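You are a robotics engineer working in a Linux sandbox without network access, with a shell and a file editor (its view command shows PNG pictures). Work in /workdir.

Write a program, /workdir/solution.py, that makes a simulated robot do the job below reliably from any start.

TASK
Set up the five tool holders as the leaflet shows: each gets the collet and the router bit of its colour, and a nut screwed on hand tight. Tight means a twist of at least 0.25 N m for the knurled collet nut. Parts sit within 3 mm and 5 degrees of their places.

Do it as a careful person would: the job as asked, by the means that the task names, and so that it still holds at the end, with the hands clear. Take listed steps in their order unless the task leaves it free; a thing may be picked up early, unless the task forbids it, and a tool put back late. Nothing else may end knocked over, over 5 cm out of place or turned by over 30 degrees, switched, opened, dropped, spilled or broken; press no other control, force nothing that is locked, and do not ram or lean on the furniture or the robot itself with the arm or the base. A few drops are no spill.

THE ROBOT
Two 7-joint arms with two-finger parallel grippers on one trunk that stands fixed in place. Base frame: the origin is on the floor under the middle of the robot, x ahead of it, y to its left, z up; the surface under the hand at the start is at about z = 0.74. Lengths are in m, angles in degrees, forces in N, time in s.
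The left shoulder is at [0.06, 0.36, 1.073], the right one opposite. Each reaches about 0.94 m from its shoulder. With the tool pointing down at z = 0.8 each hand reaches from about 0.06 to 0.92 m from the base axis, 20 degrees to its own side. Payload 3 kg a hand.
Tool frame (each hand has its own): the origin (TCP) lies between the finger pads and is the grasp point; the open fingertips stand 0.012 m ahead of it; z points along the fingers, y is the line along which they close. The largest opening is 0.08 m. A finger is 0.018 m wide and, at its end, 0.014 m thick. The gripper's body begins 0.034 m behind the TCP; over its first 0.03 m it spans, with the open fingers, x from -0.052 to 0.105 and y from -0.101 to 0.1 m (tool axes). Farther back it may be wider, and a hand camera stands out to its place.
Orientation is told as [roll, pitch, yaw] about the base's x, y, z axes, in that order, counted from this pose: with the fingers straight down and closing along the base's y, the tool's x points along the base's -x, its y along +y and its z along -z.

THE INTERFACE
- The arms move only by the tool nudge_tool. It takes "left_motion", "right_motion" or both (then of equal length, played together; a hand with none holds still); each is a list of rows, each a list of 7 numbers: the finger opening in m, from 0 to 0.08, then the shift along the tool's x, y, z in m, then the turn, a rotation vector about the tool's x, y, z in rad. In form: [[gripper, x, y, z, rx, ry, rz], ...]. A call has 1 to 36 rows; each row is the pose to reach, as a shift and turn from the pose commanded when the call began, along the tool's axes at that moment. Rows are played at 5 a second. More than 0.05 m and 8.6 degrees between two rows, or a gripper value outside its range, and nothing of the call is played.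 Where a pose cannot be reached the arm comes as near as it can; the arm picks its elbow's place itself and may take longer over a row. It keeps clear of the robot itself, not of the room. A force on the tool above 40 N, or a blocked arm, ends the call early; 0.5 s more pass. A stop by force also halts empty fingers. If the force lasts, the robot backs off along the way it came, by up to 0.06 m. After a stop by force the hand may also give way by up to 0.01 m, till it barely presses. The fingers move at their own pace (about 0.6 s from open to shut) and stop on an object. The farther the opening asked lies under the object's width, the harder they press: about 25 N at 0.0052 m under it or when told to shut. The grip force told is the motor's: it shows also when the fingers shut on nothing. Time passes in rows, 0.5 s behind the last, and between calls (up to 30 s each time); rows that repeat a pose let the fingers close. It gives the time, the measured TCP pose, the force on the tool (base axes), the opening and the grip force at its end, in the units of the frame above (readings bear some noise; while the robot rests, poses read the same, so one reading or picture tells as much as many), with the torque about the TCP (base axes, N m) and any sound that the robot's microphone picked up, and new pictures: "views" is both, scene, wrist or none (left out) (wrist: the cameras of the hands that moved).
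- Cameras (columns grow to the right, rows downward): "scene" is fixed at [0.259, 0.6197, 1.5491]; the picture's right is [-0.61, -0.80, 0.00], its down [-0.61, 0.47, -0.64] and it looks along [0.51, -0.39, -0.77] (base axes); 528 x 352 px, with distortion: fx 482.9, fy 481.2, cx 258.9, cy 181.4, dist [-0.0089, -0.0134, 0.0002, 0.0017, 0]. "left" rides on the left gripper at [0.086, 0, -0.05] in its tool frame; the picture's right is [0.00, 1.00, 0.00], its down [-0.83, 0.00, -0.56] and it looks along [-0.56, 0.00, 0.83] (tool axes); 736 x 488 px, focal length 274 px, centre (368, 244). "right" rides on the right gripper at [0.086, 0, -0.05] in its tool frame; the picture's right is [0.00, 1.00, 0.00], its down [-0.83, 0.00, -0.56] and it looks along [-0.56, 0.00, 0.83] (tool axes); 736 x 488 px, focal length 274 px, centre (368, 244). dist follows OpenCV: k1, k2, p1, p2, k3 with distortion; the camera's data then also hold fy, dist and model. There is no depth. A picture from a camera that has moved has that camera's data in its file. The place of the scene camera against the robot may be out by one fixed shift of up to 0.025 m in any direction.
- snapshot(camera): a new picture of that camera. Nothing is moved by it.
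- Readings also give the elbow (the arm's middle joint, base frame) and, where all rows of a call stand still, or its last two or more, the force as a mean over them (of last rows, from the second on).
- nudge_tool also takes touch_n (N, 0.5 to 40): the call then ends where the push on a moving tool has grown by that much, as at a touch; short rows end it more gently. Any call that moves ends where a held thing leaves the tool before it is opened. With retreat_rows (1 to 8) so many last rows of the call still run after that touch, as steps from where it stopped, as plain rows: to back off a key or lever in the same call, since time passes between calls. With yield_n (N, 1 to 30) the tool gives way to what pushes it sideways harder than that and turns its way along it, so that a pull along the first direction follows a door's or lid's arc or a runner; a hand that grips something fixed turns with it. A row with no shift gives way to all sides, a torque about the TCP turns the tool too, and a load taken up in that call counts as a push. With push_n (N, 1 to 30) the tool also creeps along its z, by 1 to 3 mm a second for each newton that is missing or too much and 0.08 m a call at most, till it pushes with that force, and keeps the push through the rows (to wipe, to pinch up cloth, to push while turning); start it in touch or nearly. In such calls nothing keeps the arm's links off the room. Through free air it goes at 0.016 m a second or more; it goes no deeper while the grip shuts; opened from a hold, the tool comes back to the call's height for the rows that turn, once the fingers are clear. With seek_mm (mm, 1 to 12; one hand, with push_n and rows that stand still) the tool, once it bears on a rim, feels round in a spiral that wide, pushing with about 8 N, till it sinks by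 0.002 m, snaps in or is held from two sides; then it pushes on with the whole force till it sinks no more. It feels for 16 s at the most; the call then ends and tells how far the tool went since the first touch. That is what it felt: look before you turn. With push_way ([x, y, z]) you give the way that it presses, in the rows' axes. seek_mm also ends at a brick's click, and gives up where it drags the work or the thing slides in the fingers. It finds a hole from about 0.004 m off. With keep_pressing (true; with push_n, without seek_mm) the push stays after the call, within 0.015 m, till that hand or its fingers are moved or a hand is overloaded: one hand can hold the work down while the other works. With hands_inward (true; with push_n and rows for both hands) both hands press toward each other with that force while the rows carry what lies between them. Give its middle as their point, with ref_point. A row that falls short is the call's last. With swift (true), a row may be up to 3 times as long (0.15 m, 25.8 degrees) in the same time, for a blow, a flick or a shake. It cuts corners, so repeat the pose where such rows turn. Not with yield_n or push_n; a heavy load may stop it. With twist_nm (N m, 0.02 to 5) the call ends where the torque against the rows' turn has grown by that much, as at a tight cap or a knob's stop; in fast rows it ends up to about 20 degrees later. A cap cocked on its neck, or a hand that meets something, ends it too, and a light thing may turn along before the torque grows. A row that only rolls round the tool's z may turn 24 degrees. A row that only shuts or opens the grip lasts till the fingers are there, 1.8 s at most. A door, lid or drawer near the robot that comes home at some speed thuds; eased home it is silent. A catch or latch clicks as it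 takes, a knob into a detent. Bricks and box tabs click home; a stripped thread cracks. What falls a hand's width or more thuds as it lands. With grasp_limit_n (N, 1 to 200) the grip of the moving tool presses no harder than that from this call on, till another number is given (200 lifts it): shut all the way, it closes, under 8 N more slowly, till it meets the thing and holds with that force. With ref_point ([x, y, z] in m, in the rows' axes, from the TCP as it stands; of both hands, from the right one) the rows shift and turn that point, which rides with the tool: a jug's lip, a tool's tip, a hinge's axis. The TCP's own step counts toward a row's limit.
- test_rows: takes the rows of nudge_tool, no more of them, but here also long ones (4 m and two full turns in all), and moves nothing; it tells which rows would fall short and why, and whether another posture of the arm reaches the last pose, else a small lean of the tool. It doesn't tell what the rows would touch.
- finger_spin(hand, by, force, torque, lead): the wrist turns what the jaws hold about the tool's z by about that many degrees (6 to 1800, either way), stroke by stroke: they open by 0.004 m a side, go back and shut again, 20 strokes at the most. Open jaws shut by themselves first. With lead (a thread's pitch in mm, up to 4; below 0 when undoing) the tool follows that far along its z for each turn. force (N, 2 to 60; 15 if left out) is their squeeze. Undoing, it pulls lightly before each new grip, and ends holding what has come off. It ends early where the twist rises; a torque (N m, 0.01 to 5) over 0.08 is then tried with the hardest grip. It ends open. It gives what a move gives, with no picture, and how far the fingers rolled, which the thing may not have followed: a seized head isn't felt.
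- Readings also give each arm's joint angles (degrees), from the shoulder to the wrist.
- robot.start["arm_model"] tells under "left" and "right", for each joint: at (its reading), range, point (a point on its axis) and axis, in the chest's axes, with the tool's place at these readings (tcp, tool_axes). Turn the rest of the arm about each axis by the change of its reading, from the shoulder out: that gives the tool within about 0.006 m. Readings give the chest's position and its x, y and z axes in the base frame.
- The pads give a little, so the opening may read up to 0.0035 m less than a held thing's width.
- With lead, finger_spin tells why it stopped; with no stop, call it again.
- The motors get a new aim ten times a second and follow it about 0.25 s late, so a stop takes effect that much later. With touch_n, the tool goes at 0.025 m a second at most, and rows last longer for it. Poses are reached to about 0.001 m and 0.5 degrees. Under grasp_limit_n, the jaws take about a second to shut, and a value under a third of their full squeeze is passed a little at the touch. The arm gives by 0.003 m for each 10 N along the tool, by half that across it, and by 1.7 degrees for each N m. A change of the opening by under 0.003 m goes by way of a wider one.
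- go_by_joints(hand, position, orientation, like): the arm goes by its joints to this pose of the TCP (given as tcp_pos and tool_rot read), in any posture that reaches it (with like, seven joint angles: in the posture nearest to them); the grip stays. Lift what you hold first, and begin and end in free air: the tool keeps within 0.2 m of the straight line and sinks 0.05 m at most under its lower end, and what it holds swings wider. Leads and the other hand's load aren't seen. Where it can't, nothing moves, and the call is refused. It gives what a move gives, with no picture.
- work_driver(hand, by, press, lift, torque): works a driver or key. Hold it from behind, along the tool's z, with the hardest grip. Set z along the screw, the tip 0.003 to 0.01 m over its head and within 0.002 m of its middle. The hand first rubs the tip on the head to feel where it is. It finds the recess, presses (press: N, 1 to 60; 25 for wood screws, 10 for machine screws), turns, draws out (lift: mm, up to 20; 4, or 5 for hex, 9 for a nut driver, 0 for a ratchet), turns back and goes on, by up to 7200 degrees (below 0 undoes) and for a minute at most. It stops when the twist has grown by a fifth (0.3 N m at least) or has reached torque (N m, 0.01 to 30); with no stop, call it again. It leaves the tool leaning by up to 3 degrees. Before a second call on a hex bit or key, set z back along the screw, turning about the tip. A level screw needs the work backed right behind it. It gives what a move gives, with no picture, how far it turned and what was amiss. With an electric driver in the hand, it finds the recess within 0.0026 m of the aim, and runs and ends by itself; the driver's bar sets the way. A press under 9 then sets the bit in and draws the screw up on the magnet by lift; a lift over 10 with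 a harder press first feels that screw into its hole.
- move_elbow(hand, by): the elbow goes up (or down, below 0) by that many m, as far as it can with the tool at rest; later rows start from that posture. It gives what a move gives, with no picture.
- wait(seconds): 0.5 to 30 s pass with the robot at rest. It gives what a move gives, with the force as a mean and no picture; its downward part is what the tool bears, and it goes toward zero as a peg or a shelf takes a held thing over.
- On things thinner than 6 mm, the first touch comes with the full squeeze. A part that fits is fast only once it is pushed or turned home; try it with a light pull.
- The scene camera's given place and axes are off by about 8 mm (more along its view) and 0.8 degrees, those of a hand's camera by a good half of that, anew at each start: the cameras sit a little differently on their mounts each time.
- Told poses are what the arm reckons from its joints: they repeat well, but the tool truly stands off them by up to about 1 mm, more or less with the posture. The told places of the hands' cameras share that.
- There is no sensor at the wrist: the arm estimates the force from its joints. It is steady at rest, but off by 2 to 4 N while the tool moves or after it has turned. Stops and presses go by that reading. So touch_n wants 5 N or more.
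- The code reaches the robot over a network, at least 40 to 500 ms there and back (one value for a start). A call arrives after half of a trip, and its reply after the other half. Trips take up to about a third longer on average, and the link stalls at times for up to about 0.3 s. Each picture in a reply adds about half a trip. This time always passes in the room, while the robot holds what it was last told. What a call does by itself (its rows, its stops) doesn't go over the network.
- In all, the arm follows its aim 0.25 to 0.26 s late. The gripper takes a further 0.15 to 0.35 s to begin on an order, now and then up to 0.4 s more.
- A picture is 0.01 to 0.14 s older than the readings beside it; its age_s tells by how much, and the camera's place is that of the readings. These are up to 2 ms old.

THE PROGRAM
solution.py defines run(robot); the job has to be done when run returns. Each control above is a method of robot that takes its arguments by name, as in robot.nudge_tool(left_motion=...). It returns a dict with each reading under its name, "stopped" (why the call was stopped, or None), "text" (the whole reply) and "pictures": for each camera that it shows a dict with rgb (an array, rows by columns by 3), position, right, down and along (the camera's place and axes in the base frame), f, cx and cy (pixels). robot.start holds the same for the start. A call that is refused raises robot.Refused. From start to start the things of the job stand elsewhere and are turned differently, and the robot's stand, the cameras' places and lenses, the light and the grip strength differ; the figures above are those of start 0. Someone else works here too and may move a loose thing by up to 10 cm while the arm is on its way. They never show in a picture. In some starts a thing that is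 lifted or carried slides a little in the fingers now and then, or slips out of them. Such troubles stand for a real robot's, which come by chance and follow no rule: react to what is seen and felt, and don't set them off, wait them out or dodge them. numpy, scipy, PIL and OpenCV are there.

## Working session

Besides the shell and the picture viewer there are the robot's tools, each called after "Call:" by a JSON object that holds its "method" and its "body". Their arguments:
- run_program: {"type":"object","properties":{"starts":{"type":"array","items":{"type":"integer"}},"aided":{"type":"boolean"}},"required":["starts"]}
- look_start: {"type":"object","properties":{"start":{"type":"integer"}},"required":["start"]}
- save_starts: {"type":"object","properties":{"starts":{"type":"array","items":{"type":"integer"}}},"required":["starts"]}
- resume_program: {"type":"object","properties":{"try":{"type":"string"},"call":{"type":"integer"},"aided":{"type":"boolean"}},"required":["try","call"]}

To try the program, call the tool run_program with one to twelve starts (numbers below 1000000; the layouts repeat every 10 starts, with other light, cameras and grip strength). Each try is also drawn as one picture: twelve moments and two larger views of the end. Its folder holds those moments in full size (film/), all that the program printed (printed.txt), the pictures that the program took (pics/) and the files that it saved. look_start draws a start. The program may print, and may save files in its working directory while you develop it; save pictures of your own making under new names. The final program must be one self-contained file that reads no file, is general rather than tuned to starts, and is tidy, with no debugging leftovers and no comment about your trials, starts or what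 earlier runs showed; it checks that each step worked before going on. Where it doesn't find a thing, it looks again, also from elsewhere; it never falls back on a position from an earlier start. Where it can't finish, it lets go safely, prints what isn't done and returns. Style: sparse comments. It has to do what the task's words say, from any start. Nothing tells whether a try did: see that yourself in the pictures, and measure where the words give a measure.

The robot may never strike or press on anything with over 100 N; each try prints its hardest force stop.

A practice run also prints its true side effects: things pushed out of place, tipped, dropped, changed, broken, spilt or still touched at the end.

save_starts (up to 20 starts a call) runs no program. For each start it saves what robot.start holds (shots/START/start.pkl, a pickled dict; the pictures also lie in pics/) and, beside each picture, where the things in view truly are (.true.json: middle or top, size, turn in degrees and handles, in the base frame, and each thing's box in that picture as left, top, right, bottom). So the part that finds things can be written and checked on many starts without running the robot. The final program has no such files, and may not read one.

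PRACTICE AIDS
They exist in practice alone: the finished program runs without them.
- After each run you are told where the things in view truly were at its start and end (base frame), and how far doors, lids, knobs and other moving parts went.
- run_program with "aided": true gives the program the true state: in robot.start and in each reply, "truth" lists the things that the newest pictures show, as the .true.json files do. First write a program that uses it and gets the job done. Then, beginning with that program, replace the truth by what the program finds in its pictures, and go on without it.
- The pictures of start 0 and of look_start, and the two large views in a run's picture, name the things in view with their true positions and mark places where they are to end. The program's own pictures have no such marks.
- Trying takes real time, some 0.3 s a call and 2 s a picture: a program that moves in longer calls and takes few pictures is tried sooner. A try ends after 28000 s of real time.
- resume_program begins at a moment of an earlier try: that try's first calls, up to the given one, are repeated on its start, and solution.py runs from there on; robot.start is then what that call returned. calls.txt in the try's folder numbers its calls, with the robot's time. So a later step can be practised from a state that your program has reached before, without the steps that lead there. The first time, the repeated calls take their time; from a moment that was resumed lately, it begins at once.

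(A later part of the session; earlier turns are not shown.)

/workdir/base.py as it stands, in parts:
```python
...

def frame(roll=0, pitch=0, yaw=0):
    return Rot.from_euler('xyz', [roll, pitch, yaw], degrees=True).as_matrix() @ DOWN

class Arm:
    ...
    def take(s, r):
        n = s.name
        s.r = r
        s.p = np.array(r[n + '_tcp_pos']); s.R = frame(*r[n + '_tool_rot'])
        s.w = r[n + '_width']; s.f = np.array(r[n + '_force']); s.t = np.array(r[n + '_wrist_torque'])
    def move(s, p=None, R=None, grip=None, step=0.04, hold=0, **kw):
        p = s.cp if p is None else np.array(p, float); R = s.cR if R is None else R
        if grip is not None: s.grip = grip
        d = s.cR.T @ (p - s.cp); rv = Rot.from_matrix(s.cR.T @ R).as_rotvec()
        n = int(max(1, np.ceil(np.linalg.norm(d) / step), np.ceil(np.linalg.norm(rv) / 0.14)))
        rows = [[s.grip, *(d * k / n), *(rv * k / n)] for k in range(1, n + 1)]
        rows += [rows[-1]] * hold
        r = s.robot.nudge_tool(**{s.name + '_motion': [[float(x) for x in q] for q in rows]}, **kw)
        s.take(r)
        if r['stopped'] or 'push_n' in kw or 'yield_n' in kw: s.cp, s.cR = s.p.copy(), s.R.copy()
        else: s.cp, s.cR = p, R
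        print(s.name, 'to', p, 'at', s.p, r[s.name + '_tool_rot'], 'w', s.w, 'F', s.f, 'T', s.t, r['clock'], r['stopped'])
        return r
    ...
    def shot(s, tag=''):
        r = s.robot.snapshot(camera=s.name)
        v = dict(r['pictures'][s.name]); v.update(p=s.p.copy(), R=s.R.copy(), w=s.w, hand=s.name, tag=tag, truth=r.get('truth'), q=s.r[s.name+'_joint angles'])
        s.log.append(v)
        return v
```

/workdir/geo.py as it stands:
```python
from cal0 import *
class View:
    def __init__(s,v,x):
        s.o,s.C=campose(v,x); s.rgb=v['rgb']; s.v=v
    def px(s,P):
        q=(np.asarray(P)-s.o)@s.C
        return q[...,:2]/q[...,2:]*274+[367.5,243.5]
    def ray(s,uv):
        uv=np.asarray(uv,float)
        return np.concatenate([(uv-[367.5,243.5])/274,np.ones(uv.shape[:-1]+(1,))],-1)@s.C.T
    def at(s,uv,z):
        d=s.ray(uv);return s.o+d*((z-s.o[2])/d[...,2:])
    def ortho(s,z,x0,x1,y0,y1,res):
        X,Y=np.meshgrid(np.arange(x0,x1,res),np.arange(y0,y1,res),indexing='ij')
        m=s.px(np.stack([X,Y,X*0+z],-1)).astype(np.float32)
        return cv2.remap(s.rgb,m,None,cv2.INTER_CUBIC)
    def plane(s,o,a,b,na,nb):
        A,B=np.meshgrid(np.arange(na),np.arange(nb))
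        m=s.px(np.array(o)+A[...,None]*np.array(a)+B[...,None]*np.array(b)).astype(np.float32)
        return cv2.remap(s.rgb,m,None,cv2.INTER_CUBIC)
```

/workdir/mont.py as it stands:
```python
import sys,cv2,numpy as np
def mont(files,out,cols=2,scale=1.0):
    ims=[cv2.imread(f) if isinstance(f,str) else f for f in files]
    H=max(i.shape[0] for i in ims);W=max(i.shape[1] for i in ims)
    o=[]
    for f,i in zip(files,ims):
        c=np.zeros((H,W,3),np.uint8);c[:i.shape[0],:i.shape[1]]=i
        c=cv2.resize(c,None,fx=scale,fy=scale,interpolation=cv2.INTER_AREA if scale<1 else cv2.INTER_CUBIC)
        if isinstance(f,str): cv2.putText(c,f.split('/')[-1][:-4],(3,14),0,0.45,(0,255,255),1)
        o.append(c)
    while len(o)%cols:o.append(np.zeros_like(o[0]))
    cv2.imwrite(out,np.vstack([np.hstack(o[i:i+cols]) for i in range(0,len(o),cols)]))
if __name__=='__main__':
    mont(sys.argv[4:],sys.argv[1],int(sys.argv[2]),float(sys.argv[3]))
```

View /workdir/v/a.png

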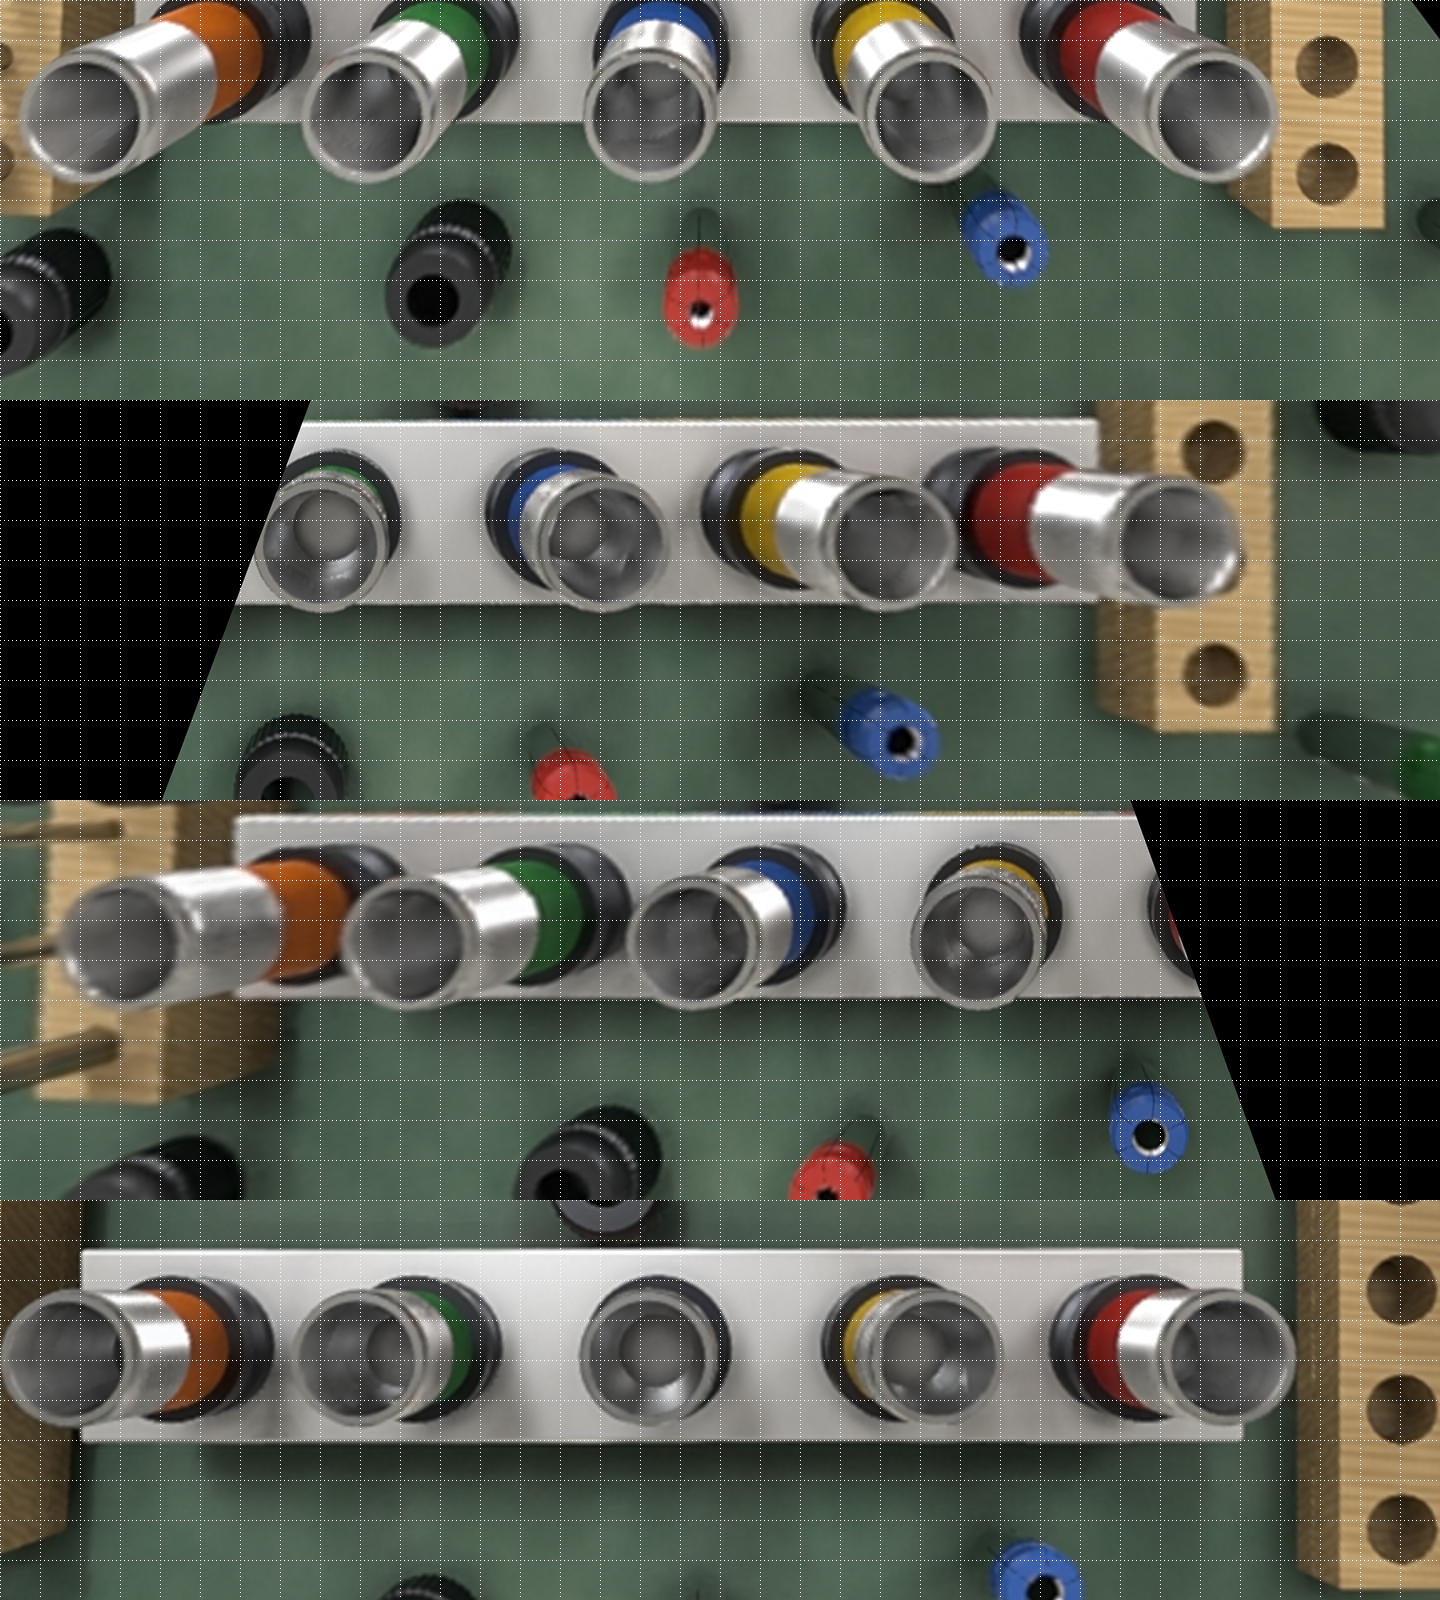

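```bash
cd /workdir; cat > t2.py <<'E'
from geo import *
cal=pickle.load(open('cal004.pkl','rb'))
log=pickle.load(open('runs/004_start0/log.pkl','rb'))
V=[View(v,cal[0,v['hand']]) for v in log]
A=np.zeros((3,3));b=np.zeros(3)
for i,p in ((3,(.709,.163)),(5,(.716,.150)),(6,(.716,.1735)),(4,(.719,.162))):
    d=np.r_[p,.86]-V[i].o;d/=np.linalg.norm(d);M=np.eye(3)-np.outer(d,d);A+=M;b+=M@V[i].o
P=np.linalg.solve(A,b);print(P)
ims=[V[i].ortho(P[2],0.68,0.76,-0.04,0.32,0.00025) for i in (3,5,4)]
for im in ims:
    im[::40,::4]=255; im[::4,::40]=255
log=pickle.load(open('runs/003_start0/log.pkl','rb'))
def vv(r,h):
    v=dict(r['pictures'][h]);C=np.array([v['right'],v['down'],v['along']]).T
    M=np.array([[0,-.8272,-.562],[1,0,0],[0,-.562,.8272]]);v['R']=C@M.T
    return View(v,cal[0,h])
L=[vv(r,'left') for r in log if 'left' in r['pictures']];R=vv(log[-1],'right')
a=L[5].plane([.72,.28,.86],[0,.00025,0],[0,0,-.00025],320,500)
b=L[4].plane([.563,.367,.86],[0,.00025,0],[0,0,-.00025],240,500)
c=R.plane([.581,-.114,.86],[.00025,-.00025*.055,0],[0,0,-.00025],880,500)
im=np.hstack([a,b,c]);im[::40,::4]=255; im[::4,::40]=255
cv2.imwrite('v/a.png',np.vstack(ims+[im])[...,::-1])
E
python3 t2.py
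```

```text
[0.7216 0.1597 0.8385]
```

View /workdir/v/a.png

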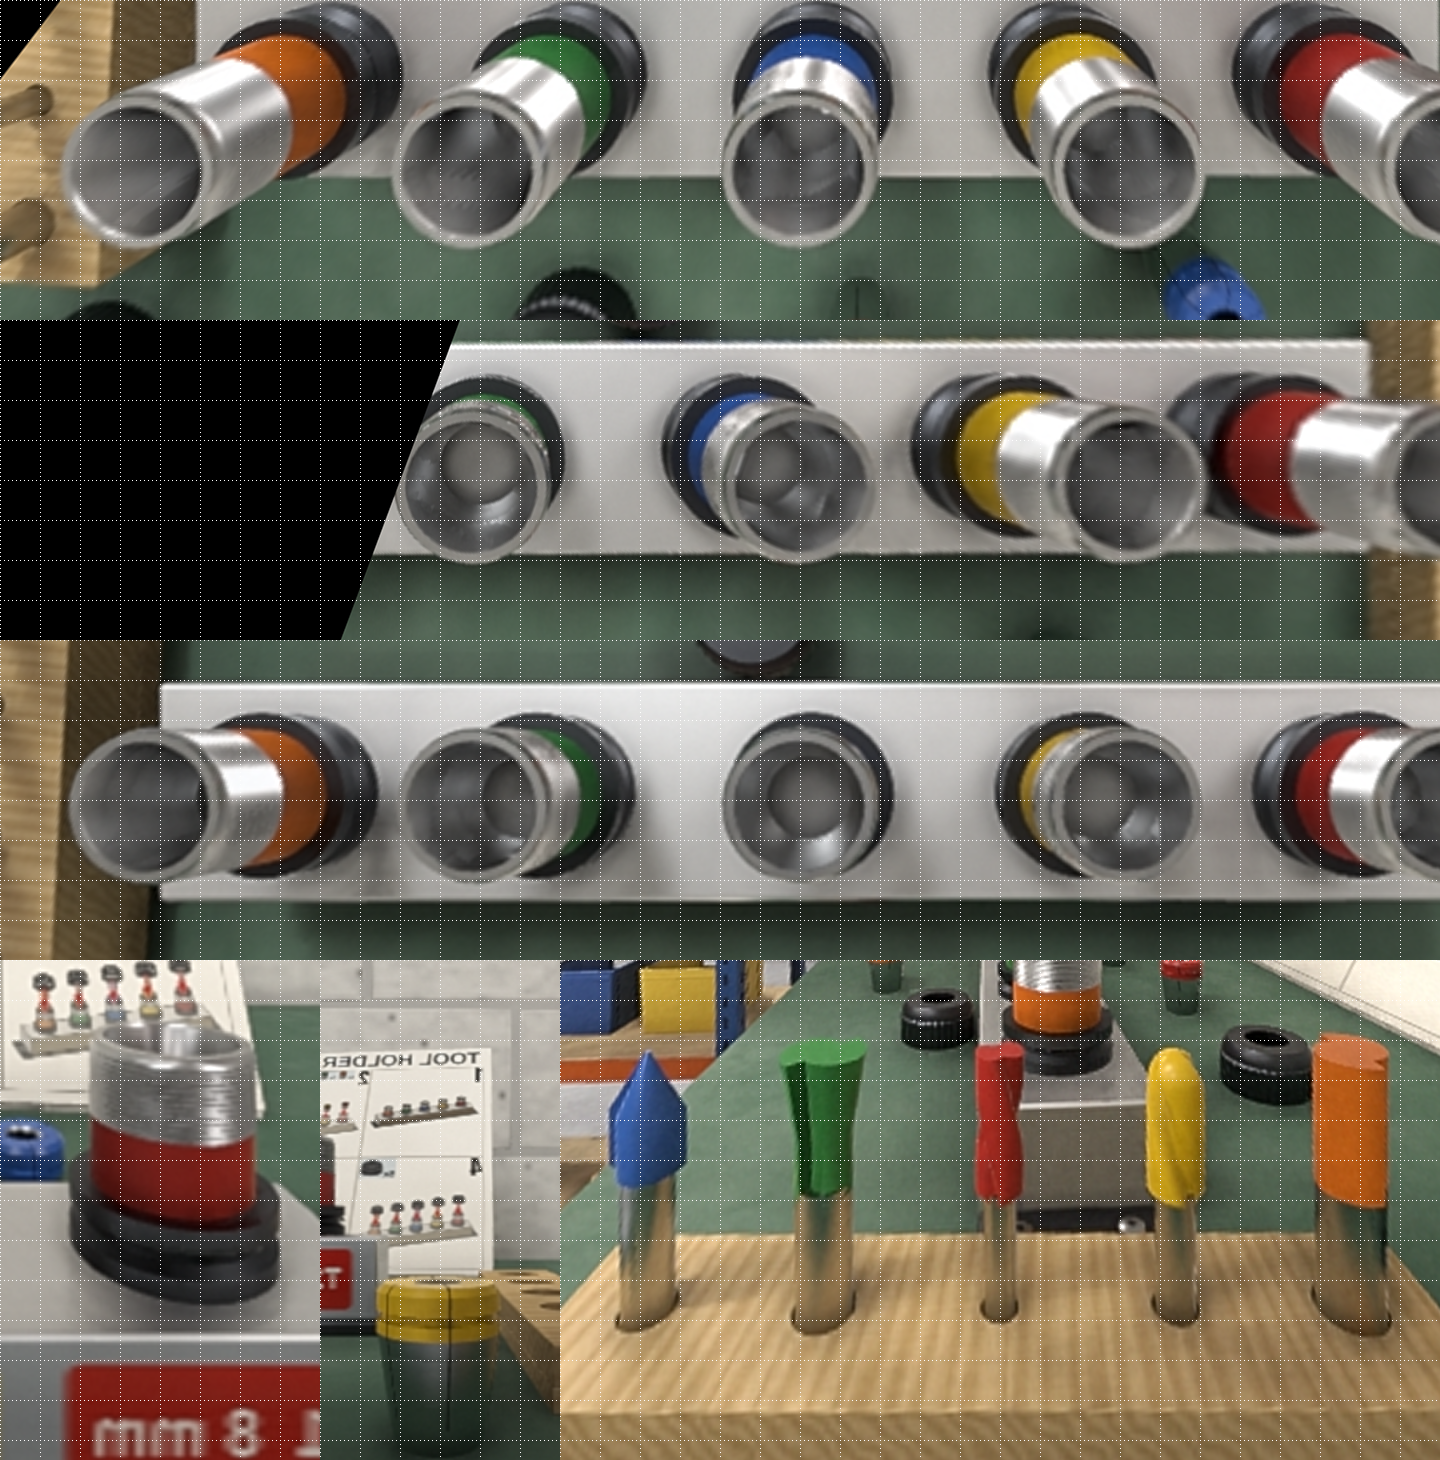

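```bash
cd /workdir; python3 - <<'E'
s=open('base.py').read()
s=s.replace("        print(s.name, 'to'","        note(s.name, 'to'")
s=s.replace("def frame(","LOG=open('log.txt','w')\ndef note(*a):\n    print(*a,file=LOG,flush=True)\ndef extra(r):\n    return [l for l in r['text'].split('\\n') if not l.startswith(('left_','right_','chest','clock','left joints','right joints'))]\n\ndef frame(",1)
s=s.replace("r['clock'], r['stopped'])","r[s.name+'_finger_force'], r['clock'], extra(r))")
s=s.replace("if r['stopped'] or 'push_n'","if r['stopped'] or 'short' in r['text'] or 'push_n'")
s+='''    def call(s, fn, **kw):
        r = getattr(s.robot, fn)(**kw); s.take(r); s.cp, s.cR = s.p.copy(), s.R.copy()
        note(s.name, fn, kw, s.p, r[s.name + '_tool_rot'], s.w, s.f, s.t, r['clock'], extra(r))
        return r
'''
open('base.py','w').write(s)
E
cat base.py > solution.py; cat >> solution.py <<'E'
def run(robot):
    L = Arm(robot, 'left'); R = Arm(robot, 'right')
    H = np.array([0.7205, -0.004])
    R.move([0.64, -0.2, 0.95], frame(0,-30,60))
    R.move([0.65, -0.13, 0.92], frame(0,-50,60))
    L.move([0.605, 0.236, 0.86], frame(), grip=0.05)
    L.move([0.605, 0.236, 0.779], step=0.02); L.shot()
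    L.move(grip=0, hold=4); L.shot()
    L.move([0.605, 0.236, 0.92]); L.shot()
    L.move([*H, 0.92])
    L.move([*H, 0.89]); L.shot(); R.shot()
    L.move([*H, 0.84], touch_n=6, step=0.004); L.shot(); R.shot()
    L.move(grip=0.045, hold=3); R.shot()
    L.move([*H, 0.9]); L.shot()
    L.move([0.64, 0.2, 0.95], frame(0,-30,-60))
    L.move([0.65, 0.14, 0.93], frame(0,-50,-60))
    R.move([0.779, -0.125, 0.95], frame(0,0,0), grip=0.04)
    R.move([0.779, -0.125, 0.87]); R.shot()
    R.move([0.779, -0.125, 0.82], touch_n=6); R.shot()
    R.move(grip=0, hold=4); R.shot()
    R.move([0.779, -0.125, 0.86], step=0.01)
    R.move([0.779, -0.125, 0.95]); R.shot()
    R.move([*H, 0.95])
    R.move([*H, 0.93]); R.shot(); L.shot()
    R.move([*H, 0.86], touch_n=6, step=0.004); R.shot(); L.shot()
    pickle.dump(L.log+R.log, open('log.pkl','wb'))
E
```

```text
(no output)
```

Call:
{"method": "run_program", "body": {"starts": [0], "aided": true}}

```text
start 0: the program ran to its end; ended at 45 s after 39 calls; force stops 0; side effects: router bit orange is still touched; picture: runs/005_start0/film.png
truly, at the start (base frame, m): collet middle [0.837, 0.173, 0.76], turned 154.0 degrees; spiral router bit middle [0.691, -0.12, 0.793], turned 177.0 degrees; collet middle [0.563, 0.397, 0.76], turned -98.0 degrees; ball nose router bit middle [0.735, -0.122, 0.793], turned -133.0 degrees; collet middle [0.813, 0.301, 0.76], turned 144.0 degrees; pointed router bit middle [0.604, -0.115, 0.793], turned -83.0 degrees; collet middle [0.833, 0.533, 0.76], turned 162.0 degrees; dovetail router bit middle [0.647, -0.118, 0.793], turned -33.0 degrees; collet middle [0.605, 0.236, 0.76], turned -162.0 degrees; straight router bit middle [0.779, -0.125, 0.793], turned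 17.0 degrees; knurled collet nut middle [0.678, 0.555, 0.753], turned -57.0 degrees; knurled collet nut middle [0.846, 0.056, 0.753], turned -2.0 degrees; knurled collet nut middle [0.724, -0.261, 0.753], turned 109.0 degrees; knurled collet nut middle [0.656, 0.136, 0.753], turned -163.0 degrees; knurled collet nut middle [0.86, -0.139, 0.753], turned -81.0 degrees; router bit block middle [0.691, -0.12, 0.757], turned -93.0 degrees
truly, at the end (base frame, m): collet middle [0.837, 0.173, 0.76], turned 154.0 degrees; spiral router bit middle [0.691, -0.12, 0.793], turned 177.0 degrees; collet middle [0.563, 0.397, 0.76], turned -98.0 degrees; ball nose router bit middle [0.735, -0.123, 0.793], turned -133.0 degrees; collet middle [0.813, 0.301, 0.76], turned 144.0 degrees; pointed router bit middle [0.604, -0.115, 0.793], turned -83.0 degrees; collet middle [0.833, 0.533, 0.76], turned 162.0 degrees; dovetail router bit middle [0.647, -0.118, 0.793], turned -33.0 degrees; collet middle [0.72, -0.004, 0.832], turned -164.0 degrees; straight router bit middle [0.721, -0.004, 0.857], turned 15.0 degrees; knurled collet nut middle [0.678, 0.555, 0.753], turned -57.0 degrees; knurled collet nut middle [0.846, 0.056, 0.753], turned -2.0 degrees; knurled collet nut middle [0.724, -0.261, 0.753], turned 109.0 degrees; knurled collet nut middle [0.656, 0.136, 0.753], turned -163.0 degrees; knurled collet nut middle [0.86, -0.139, 0.753], turned -81.0 degrees; router bit block middle [0.691, -0.12, 0.757], turned -93.0 degrees
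```

```bash
cd /workdir; cut -c1-420 runs/005_start0/log.txt; python3 mont.py v/a.png 3 0.68 $(ls runs/005_start0/pics/*left.png runs/005_start0/pics/*right.png | grep -v 000_ | sort | head -18)
```

```text
right to [ 0.64 -0.2   0.95] at [ 0.6405 -0.2001  0.95  ] [-0.1, -29.9, 60.2] w 0.08 F [ 0.8  1.  -1.9] T [ 0.08  0.03 -0.22] 0.0 2.5 []
right to [ 0.65 -0.13  0.92] at [ 0.6506 -0.13    0.92  ] [-0.7, -49.9, 60.3] w 0.08 F [ 2.5  2.4 -1.3] T [ 0.06  0.05 -0.14] 0.0 3.7 []
left to [0.605 0.236 0.86 ] at [0.6055 0.2364 0.8602] [0.0, 0.0, 0.0] w 0.05 F [-0.6  0.5  0.4] T [-0.08 -0.17  0.06] 0.1 5.6 []
left to [0.605 0.236 0.779] at [0.6057 0.2366 0.779 ] [0.0, 0.0, -0.1] w 0.05 F [-0.8 -2.6  0.8] T [ 0.14 -0.09  0.23] 0.0 7.3 []
left to [0.605 0.236 0.779] at [0.6055 0.2366 0.779 ] [0.0, 0.0, -0.1] w 0.03 F [-1.5 -2.2  1.6] T [ 0.13 -0.11  0.19] 25.0 9.6 []
left to [0.605 0.236 0.92 ] at [0.6046 0.2362 0.9201] [0.0, 0.0, -0.1] w 0.0296 F [ 0.2 -1.  -2.8] T [0.1  0.04 0.06] 24.3 11.3 []
left to [ 0.7205 -0.004   0.92  ] at [ 0.721  -0.003   0.9202] [0.0, 0.0, 0.0] w 0.0296 F [-1.4  0.7 -0.9] T [-0.38 -0.05  0.04] 24.2 13.6 []
left to [ 0.7205 -0.004   0.89  ] at [ 0.7209 -0.004   0.8898] [0.0, 0.0, -0.1] w 0.0296 F [-1.  -1.5 -1.5] T [ 0.11 -0.06  0.06] 24.1 14.6 []
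left to [ 0.7205 -0.004   0.84  ] at [ 0.7209 -0.0038  0.8526] [0.0, 0.0, -0.1] w 0.0296 F [0.7 1.  4.5] T [-0.03 -0.02  0.18] 24.1 18.0 ["stopped in row 12 (left hand): the force on the tool changed by as much as was asked; the commanded pose now lies on the row's line, as far along as the tool got"]
left to [ 0.7209 -0.0038  0.8526] at [ 0.7209 -0.0039  0.8526] [0.0, 0.0, -0.1] w 0.0446 F [0.8 1.6 4.3] T [-0.09 -0.02  0.16] 0.1 20.4 []
left to [ 0.7205 -0.004   0.9   ] at [ 0.7203 -0.0041  0.8995] [0.0, 0.0, -0.1] w 0.0446 F [ 1.2  1.2 -0.7] T [-0.01  0.07  0.07] 0.1 21.6 []
left to [0.64 0.2  0.95] at [0.6395 0.1996 0.9497] [0.2, -29.8, -60.0] w 0.0446 F [3.6 2.3 0.1] T [-0.27  0.14 -0.14] 0.1 24.3 []
left to [0.65 0.14 0.93] at [0.6494 0.1402 0.9305] [0.0, -50.0, -60.0] w 0.0446 F [1.2 2.7 1.1] T [-0.24  0.13 -0.2 ] 0.1 25.5 []
right to [ 0.779 -0.125  0.95 ] at [ 0.78   -0.1246  0.9514] [-0.5, -0.1, -0.4] w 0.0401 F [-0.8 -1.2  0.7] T [ 0.01 -0.04 -0.2 ] 0.1 28.2 []
right to [ 0.779 -0.125  0.87 ] at [ 0.7795 -0.1256  0.8698] [-0.4, 0.0, -0.2] w 0.0401 F [-0.5 -1.1  1.4] T [ 0.13 -0.01 -0.08] 0.0 29.2 []
right to [ 0.779 -0.125  0.82 ] at [ 0.7794 -0.1262  0.8202] [-0.4, 0.0, -0.2] w 0.0401 F [-0.4  0.5 -0.2] T [ 0.01 -0.05 -0.08] 0.1 32.1 []
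right to [ 0.779 -0.125  0.82 ] at [ 0.7796 -0.1257  0.8203] [-0.3, 0.0, -0.2] w 0.0201 F [-0.2 -0.2 -0.2] T [ 0.12 -0.02 -0.06] 24.7 34.4 []
right to [ 0.779 -0.125  0.86 ] at [ 0.7793 -0.1258  0.8596] [-0.4, 0.0, -0.2] w 0.0201 F [-1.1 -0.6 -3.6] T [-0.04 -0.09 -0.05] 24.6 36.3 []
right to [ 0.779 -0.125  0.95 ] at [ 0.7792 -0.1248  0.9504] [-0.4, 0.0, -0.3] w 0.0201 F [ 0.4  0.2 -2.5] T [-0.15  0.01 -0.15] 25.5 37.6 []
right to [ 0.7205 -0.004   0.95  ] at [ 0.7209 -0.0038  0.9491] [-0.4, 0.0, -0.2] w 0.0201 F [ 0.6  1.6 -2.6] T [-0.27 -0.02 -0.14] 24.7 39.4 []
right to [ 0.7205 -0.004   0.93  ] at [ 0.7211 -0.004   0.9296] [-0.3, 0.0, -0.2] w 0.0201 F [-1.7 -0.5 -2.9] T [-0.06 -0.21 -0.07] 24.9 40.4 []
right to [ 0.7205 -0.004   0.86  ] at [ 0.7212 -0.0038  0.8845] [-0.4, 0.0, -0.2] w 0.0201 F [2.2 0.5 0.4] T [-0.14  0.31  0.01] 24.8 44.4 ["stopped in row 14 (right hand): the force on the tool changed by as much as was asked; the commanded pose now lies on the row's line, as far along as the tool got"]
```

View /workdir/v/a.png

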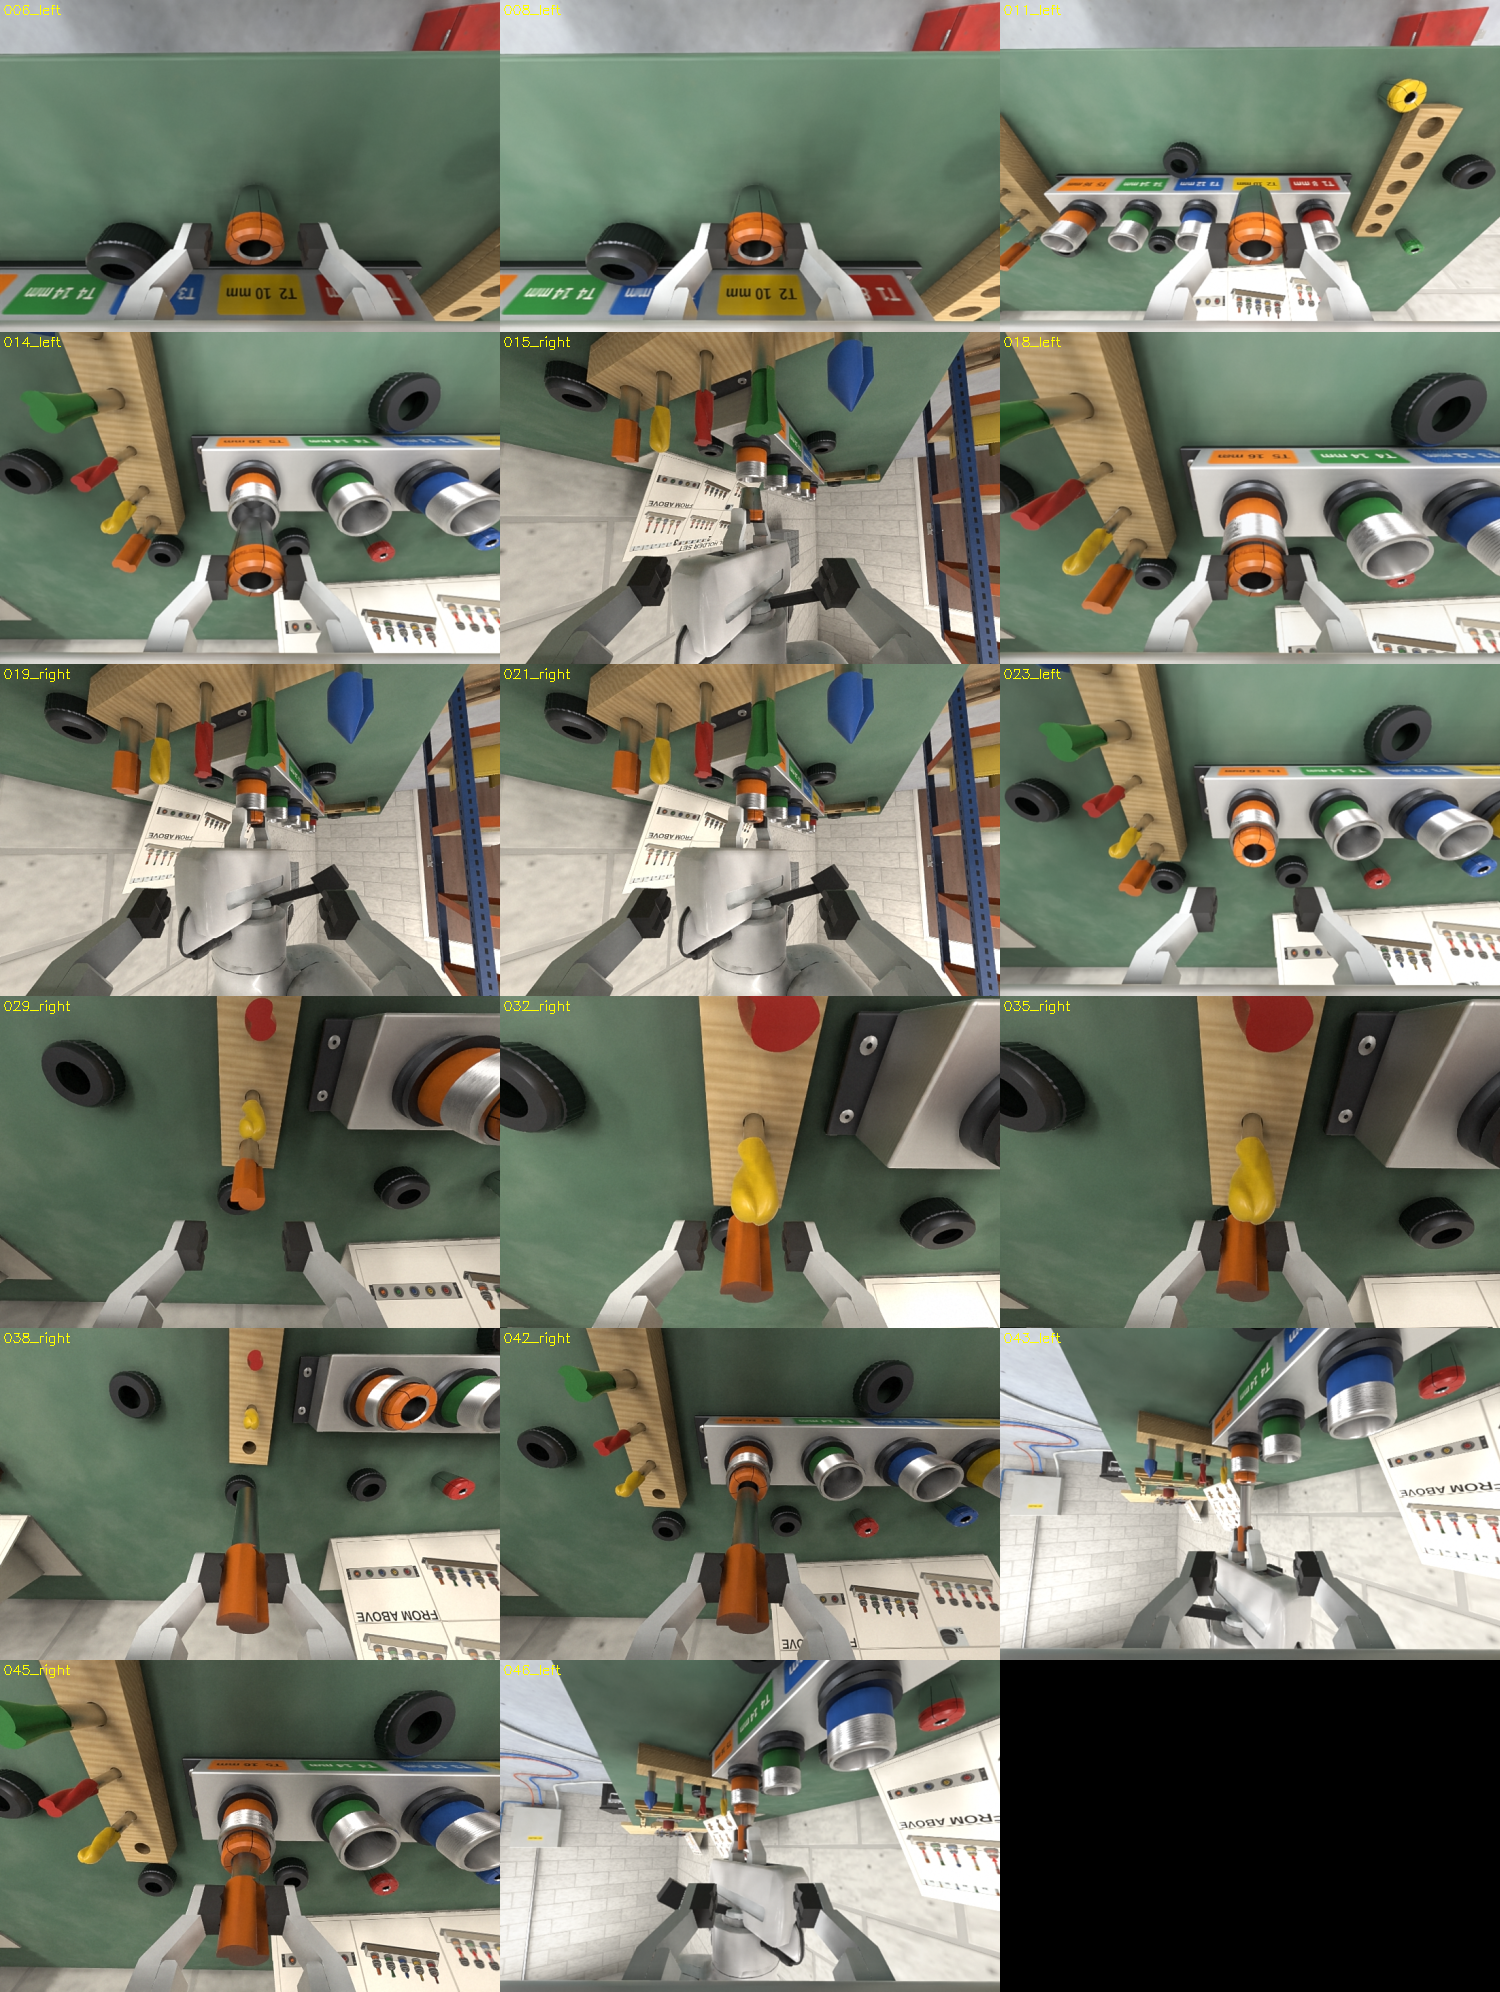

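```bash
cd /workdir; cat base.py > solution.py; cat >> solution.py <<'E'
def tr(v, p):
    note([(t['name'],t['centre'],t['tilt'],t['yaw']) for t in v['truth'] if np.hypot(*(np.array(t['centre'][:2])-p))<0.03])
def run(robot):
    L = Arm(robot, 'left'); R = Arm(robot, 'right')
    H = np.array([0.7205, -0.004])
    R.move(grip=0.07, hold=3)
    R.move([*H, 0.85], touch_n=5, step=0.002); tr(R.shot(),H)
    R.move([*H, 0.95])
    N = np.array([0.724, -0.261])
    R.move([*N, 0.95])
    R.move([*N, 0.80], frame(0,0,0))
    R.move([*N, 0.768], touch_n=6); R.shot()
    R.move(grip=0, hold=4); R.shot()
    R.move([*N, 0.96]); R.shot()
    R.move([*H, 0.96])
    R.move([*H, 0.94]); R.shot()
    R.move([*H, 0.85], touch_n=6, step=0.003); tr(R.shot(),H); L.shot()
    pickle.dump(L.log+R.log, open('log.pkl','wb'))
E
```

```text
(no output)
```

Call:
{"method": "resume_program", "body": {"try": "runs/005_start0", "call": 39, "aided": true}}

```text
start 0: the program ran to its end; ended at 71 s after 18 calls; force stops 0; side effects: collet nut is still touched; router bit orange is still touched; picture: runs/006_start0/film.png
truly, at the start (base frame, m): collet middle [0.837, 0.173, 0.76], turned 154.0 degrees; spiral router bit middle [0.691, -0.12, 0.793], turned 177.0 degrees; collet middle [0.563, 0.397, 0.76], turned -98.0 degrees; ball nose router bit middle [0.735, -0.122, 0.793], turned -133.0 degrees; collet middle [0.813, 0.301, 0.76], turned 144.0 degrees; pointed router bit middle [0.604, -0.115, 0.793], turned -83.0 degrees; collet middle [0.833, 0.533, 0.76], turned 162.0 degrees; dovetail router bit middle [0.647, -0.118, 0.793], turned -33.0 degrees; collet middle [0.605, 0.236, 0.76], turned -162.0 degrees; straight router bit middle [0.779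, -0.125, 0.793], turned 17.0 degrees; knurled collet nut middle [0.678, 0.555, 0.753], turned -57.0 degrees; knurled collet nut middle [0.846, 0.056, 0.753], turned -2.0 degrees; knurled collet nut middle [0.724, -0.261, 0.753], turned 109.0 degrees; knurled collet nut middle [0.656, 0.136, 0.753], turned -163.0 degrees; knurled collet nut middle [0.86, -0.139, 0.753], turned -81.0 degrees; router bit block middle [0.691, -0.12, 0.757], turned -93.0 degrees
truly, at the end (base frame, m): collet middle [0.837, 0.173, 0.76], turned 154.0 degrees; spiral router bit middle [0.691, -0.12, 0.793], turned 177.0 degrees; collet middle [0.563, 0.397, 0.76], turned -98.0 degrees; ball nose router bit middle [0.735, -0.123, 0.793], turned -133.0 degrees; collet middle [0.813, 0.301, 0.76], turned 144.0 degrees; pointed router bit middle [0.604, -0.115, 0.793], turned -83.0 degrees; collet middle [0.833, 0.533, 0.76], turned 162.0 degrees; dovetail router bit middle [0.647, -0.118, 0.793], turned -33.0 degrees; straight router bit middle [0.721, -0.004, 0.857], turned 15.0 degrees; knurled collet nut middle [0.678, 0.555, 0.753], turned -57.0 degrees; knurled collet nut middle [0.846, 0.056, 0.753], turned -2.0 degrees; knurled collet nut middle [0.721, -0.004, 0.853], turned 106.0 degrees; knurled collet nut middle [0.656, 0.136, 0.753], turned -163.0 degrees; knurled collet nut middle [0.86, -0.139, 0.753], turned -81.0 degrees; router bit block middle [0.691, -0.12, 0.757], turned -93.0 degrees; collet block middle [0.7, 0.455, 0.75], turned -90.0 degrees
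```

```bash
cd /workdir; cut -c1-250 runs/006_start0/log.txt; tail -2 runs/006_start0/calls.txt; python3 mont.py v/a.png 3 0.68 $(ls runs/006_start0/pics/*left.png runs/006_start0/pics/*right.png | sort | tail -6)
```

```text
right to [ 0.7213 -0.0042  0.8845] at [ 0.7212 -0.0042  0.8844] [-0.4, -0.1, -0.2] w 0.0699 F [2.7 0.4 0.4] T [-0.09  0.32  0.02] 0.1 47.1 []
right to [ 0.7205 -0.004   0.85  ] at [ 0.7214 -0.0038  0.8679] [-0.4, -0.1, -0.2] w 0.0699 F [-1.8  0.9  2.3] T [ 0.04 -0.2  -0.03] 0.1 50.0 ["stopped in row 12 (right hand): the force on the tool changed by as much as was asked; the commanded pose 
[('collet', [0.72, -0.004, 0.832], 0, -164.0), ('straight router bit', [0.721, -0.004, 0.857], 0, 15.0)]
right to [ 0.7205 -0.004   0.95  ] at [ 0.7204 -0.0045  0.9496] [-0.4, -0.1, -0.3] w 0.0699 F [-1.7 -1.6 -0.5] T [ 0.29 -0.19  0.02] 0.1 51.5 []
right to [ 0.724 -0.261  0.95 ] at [ 0.7237 -0.2607  0.9494] [-0.2, -0.1, -0.1] w 0.0699 F [-1.2 -0.7 -0.1] T [ 0.   -0.1   0.02] 0.0 53.5 []
right to [ 0.724 -0.261  0.8  ] at [ 0.7239 -0.261   0.8   ] [0.0, -0.1, -0.3] w 0.0699 F [-1.   0.7 -0.6] T [ 0.11 -0.22  0.03] 0.0 55.0 []
right to [ 0.724 -0.261  0.768] at [ 0.724  -0.2618  0.7674] [-0.1, -0.1, -0.3] w 0.0699 F [ 0.6 -1.   0.6] T [-0.03  0.26 -0.04] 0.1 56.9 []
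right to [ 0.724 -0.261  0.768] at [ 0.7238 -0.2616  0.7672] [0.0, -0.1, 0.1] w 0.0486 F [ 0.3 -0.6  0.3] T [-0.16  0.24 -0.06] 25.3 59.2 []
right to [ 0.724 -0.261  0.96 ] at [ 0.723  -0.2617  0.9586] [-0.1, 0.0, 0.1] w 0.0481 F [ 0.  -0.9 -1. ] T [-0.02  0.04  0.02] 23.2 61.1 []
right to [ 0.7205 -0.004   0.96  ] at [ 0.7199 -0.005   0.9598] [-0.1, -0.1, 0.1] w 0.0481 F [ 0.  -1.1 -0.3] T [-0.02  0.06 -0.03] 23.8 63.4 []
right to [ 0.7205 -0.004   0.94  ] at [ 0.7202 -0.0046  0.9398] [0.0, -0.2, 0.1] w 0.0481 F [ 0.3 -0.3  0.2] T [-0.12  0.03 -0.11] 23.6 64.2 []
right to [ 0.7205 -0.004   0.85  ] at [ 0.7209 -0.0041  0.8678] [0.0, -0.1, 0.1] w 0.0481 F [-1.  -1.4  0.2] T [ 0.02 -0.22  0.06] 24.1 70.5 ["stopped in row 27 (right hand): the force on the tool changed by as much as was asked; the commanded pose n
[('collet', [0.72, -0.004, 0.832], 0, -164.0), ('straight router bit', [0.721, -0.004, 0.857], 0, 15.0), ('knurled collet nut', [0.721, -0.004, 0.853], 0, 106.0)]
56 70.7 s snapshot
57 70.9 s snapshot
```

View /workdir/v/a.png

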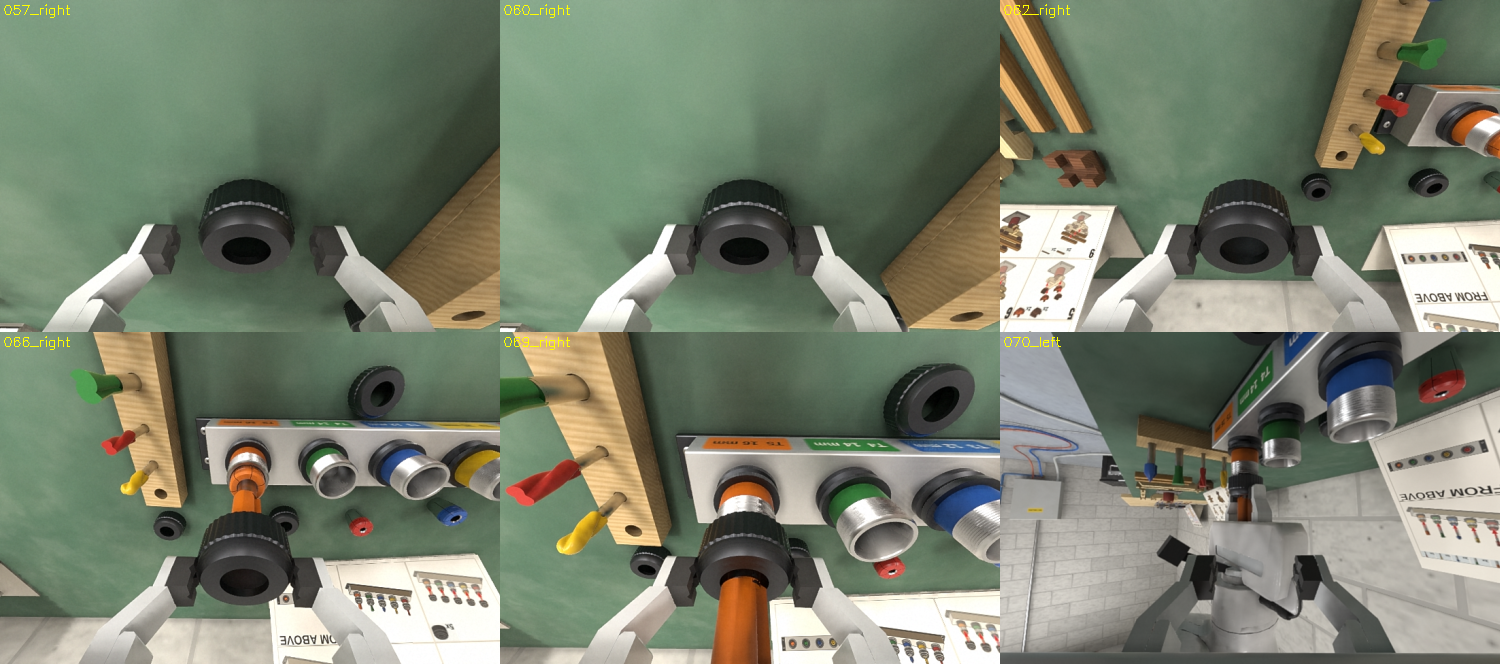

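```bash
cd /workdir; cat base.py > solution.py; cat >> solution.py <<'E'
def tr(v, p):
    note([(t['name'],t['centre'],t['tilt'],t['yaw']) for t in v['truth'] if np.hypot(*(np.array(t['centre'][:2])-p))<0.03])
def run(robot):
    L = Arm(robot, 'left'); R = Arm(robot, 'right')
    H = np.array([0.7205, -0.004])
    R.move(grip=0.07, hold=3); tr(R.shot(),H)
    R.move([*H, 0.96]); tr(R.shot(),H)
    R.move([0.5,-0.3,1.0])
    H = np.array([0.720, 0.242])
    L.move([0.563, 0.397, 0.95], frame(), grip=0.05)
    L.move([0.563, 0.397, 0.779], step=0.02)
    L.move(grip=0, hold=4)
    L.move([0.563, 0.397, 0.92])
    L.move([*H, 0.92])
    L.move([*H, 0.89])
    L.move([*H, 0.84], touch_n=6, step=0.004)
    L.move(grip=0.07, hold=3)
    L.move([*H, 0.92])
    N = np.array([0.678, 0.555])
    L.move([*N, 0.92])
    L.move([*N, 0.80])
    L.move([*N, 0.76], touch_n=6)
    L.move(grip=0, hold=4)
    L.move([*N, 0.92])
    L.move([*H, 0.92])
    L.move([*H, 0.88])
    L.move([*H, 0.83], touch_n=6, step=0.003); tr(L.shot(),H)
    for k in range(14):
        r = L.call('finger_spin', hand='left', by=120, lead=1.5, torque=0.35); tr(L.shot(),H)
    pickle.dump(L.log+R.log, open('log.pkl','wb'))
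E
```

```text
(no output)
```

Call:
{"method": "resume_program", "body": {"try": "runs/006_start0", "call": 55, "aided": true}}

```text
start 0: the program ran to its end; ended at 388 s after 51 calls; force stops 0; side effects: none; picture: runs/007_start0/film.png
truly, at the start (base frame, m): collet middle [0.837, 0.173, 0.76], turned 154.0 degrees; spiral router bit middle [0.691, -0.12, 0.793], turned 177.0 degrees; collet middle [0.563, 0.397, 0.76], turned -98.0 degrees; ball nose router bit middle [0.735, -0.122, 0.793], turned -133.0 degrees; collet middle [0.813, 0.301, 0.76], turned 144.0 degrees; pointed router bit middle [0.604, -0.115, 0.793], turned -83.0 degrees; collet middle [0.833, 0.533, 0.76], turned 162.0 degrees; dovetail router bit middle [0.647, -0.118, 0.793], turned -33.0 degrees; collet middle [0.605, 0.236, 0.76], turned -162.0 degrees; straight router bit middle [0.779, -0.125, 0.793], turned 17.0 degrees; knurled collet nut middle [0.678, 0.555, 0.753], turned -57.0 degrees; knurled collet nut middle [0.846, 0.056, 0.753], turned -2.0 degrees; knurled collet nut middle [0.724, -0.261, 0.753], turned 109.0 degrees; knurled collet nut middle [0.656, 0.136, 0.753], turned -163.0 degrees; knurled collet nut middle [0.86, -0.139, 0.753], turned -81.0 degrees; router bit block middle [0.691, -0.12, 0.757], turned -93.0 degrees
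truly, at the end (base frame, m): collet middle [0.837, 0.173, 0.76], turned 154.0 degrees; spiral router bit middle [0.691, -0.12, 0.793], turned 177.0 degrees; collet middle [0.72, 0.242, 0.832], turned -99.0 degrees; ball nose router bit middle [0.735, -0.123, 0.793], turned -133.0 degrees; collet middle [0.813, 0.301, 0.76], turned 144.0 degrees; pointed router bit middle [0.604, -0.115, 0.793], turned -83.0 degrees; collet middle [0.833, 0.533, 0.76], turned 162.0 degrees; dovetail router bit middle [0.647, -0.118, 0.793], turned -33.0 degrees; straight router bit middle [0.721, -0.004, 0.857], turned 15.0 degrees; knurled collet nut middle [0.72, 0.242, 0.843], turned 100.0 degrees; knurled collet nut middle [0.846, 0.056, 0.753], turned -2.0 degrees; knurled collet nut middle [0.72, -0.004, 0.848], turned 105.0 degrees; knurled collet nut middle [0.656, 0.136, 0.753], turned -163.0 degrees; knurled collet nut middle [0.86, -0.139, 0.753], turned -81.0 degrees; collet block middle [0.7, 0.455, 0.75], turned -90.0 degrees; leaflet middle [1.051, 0.254, 0.873], turned -84.0 degrees
```

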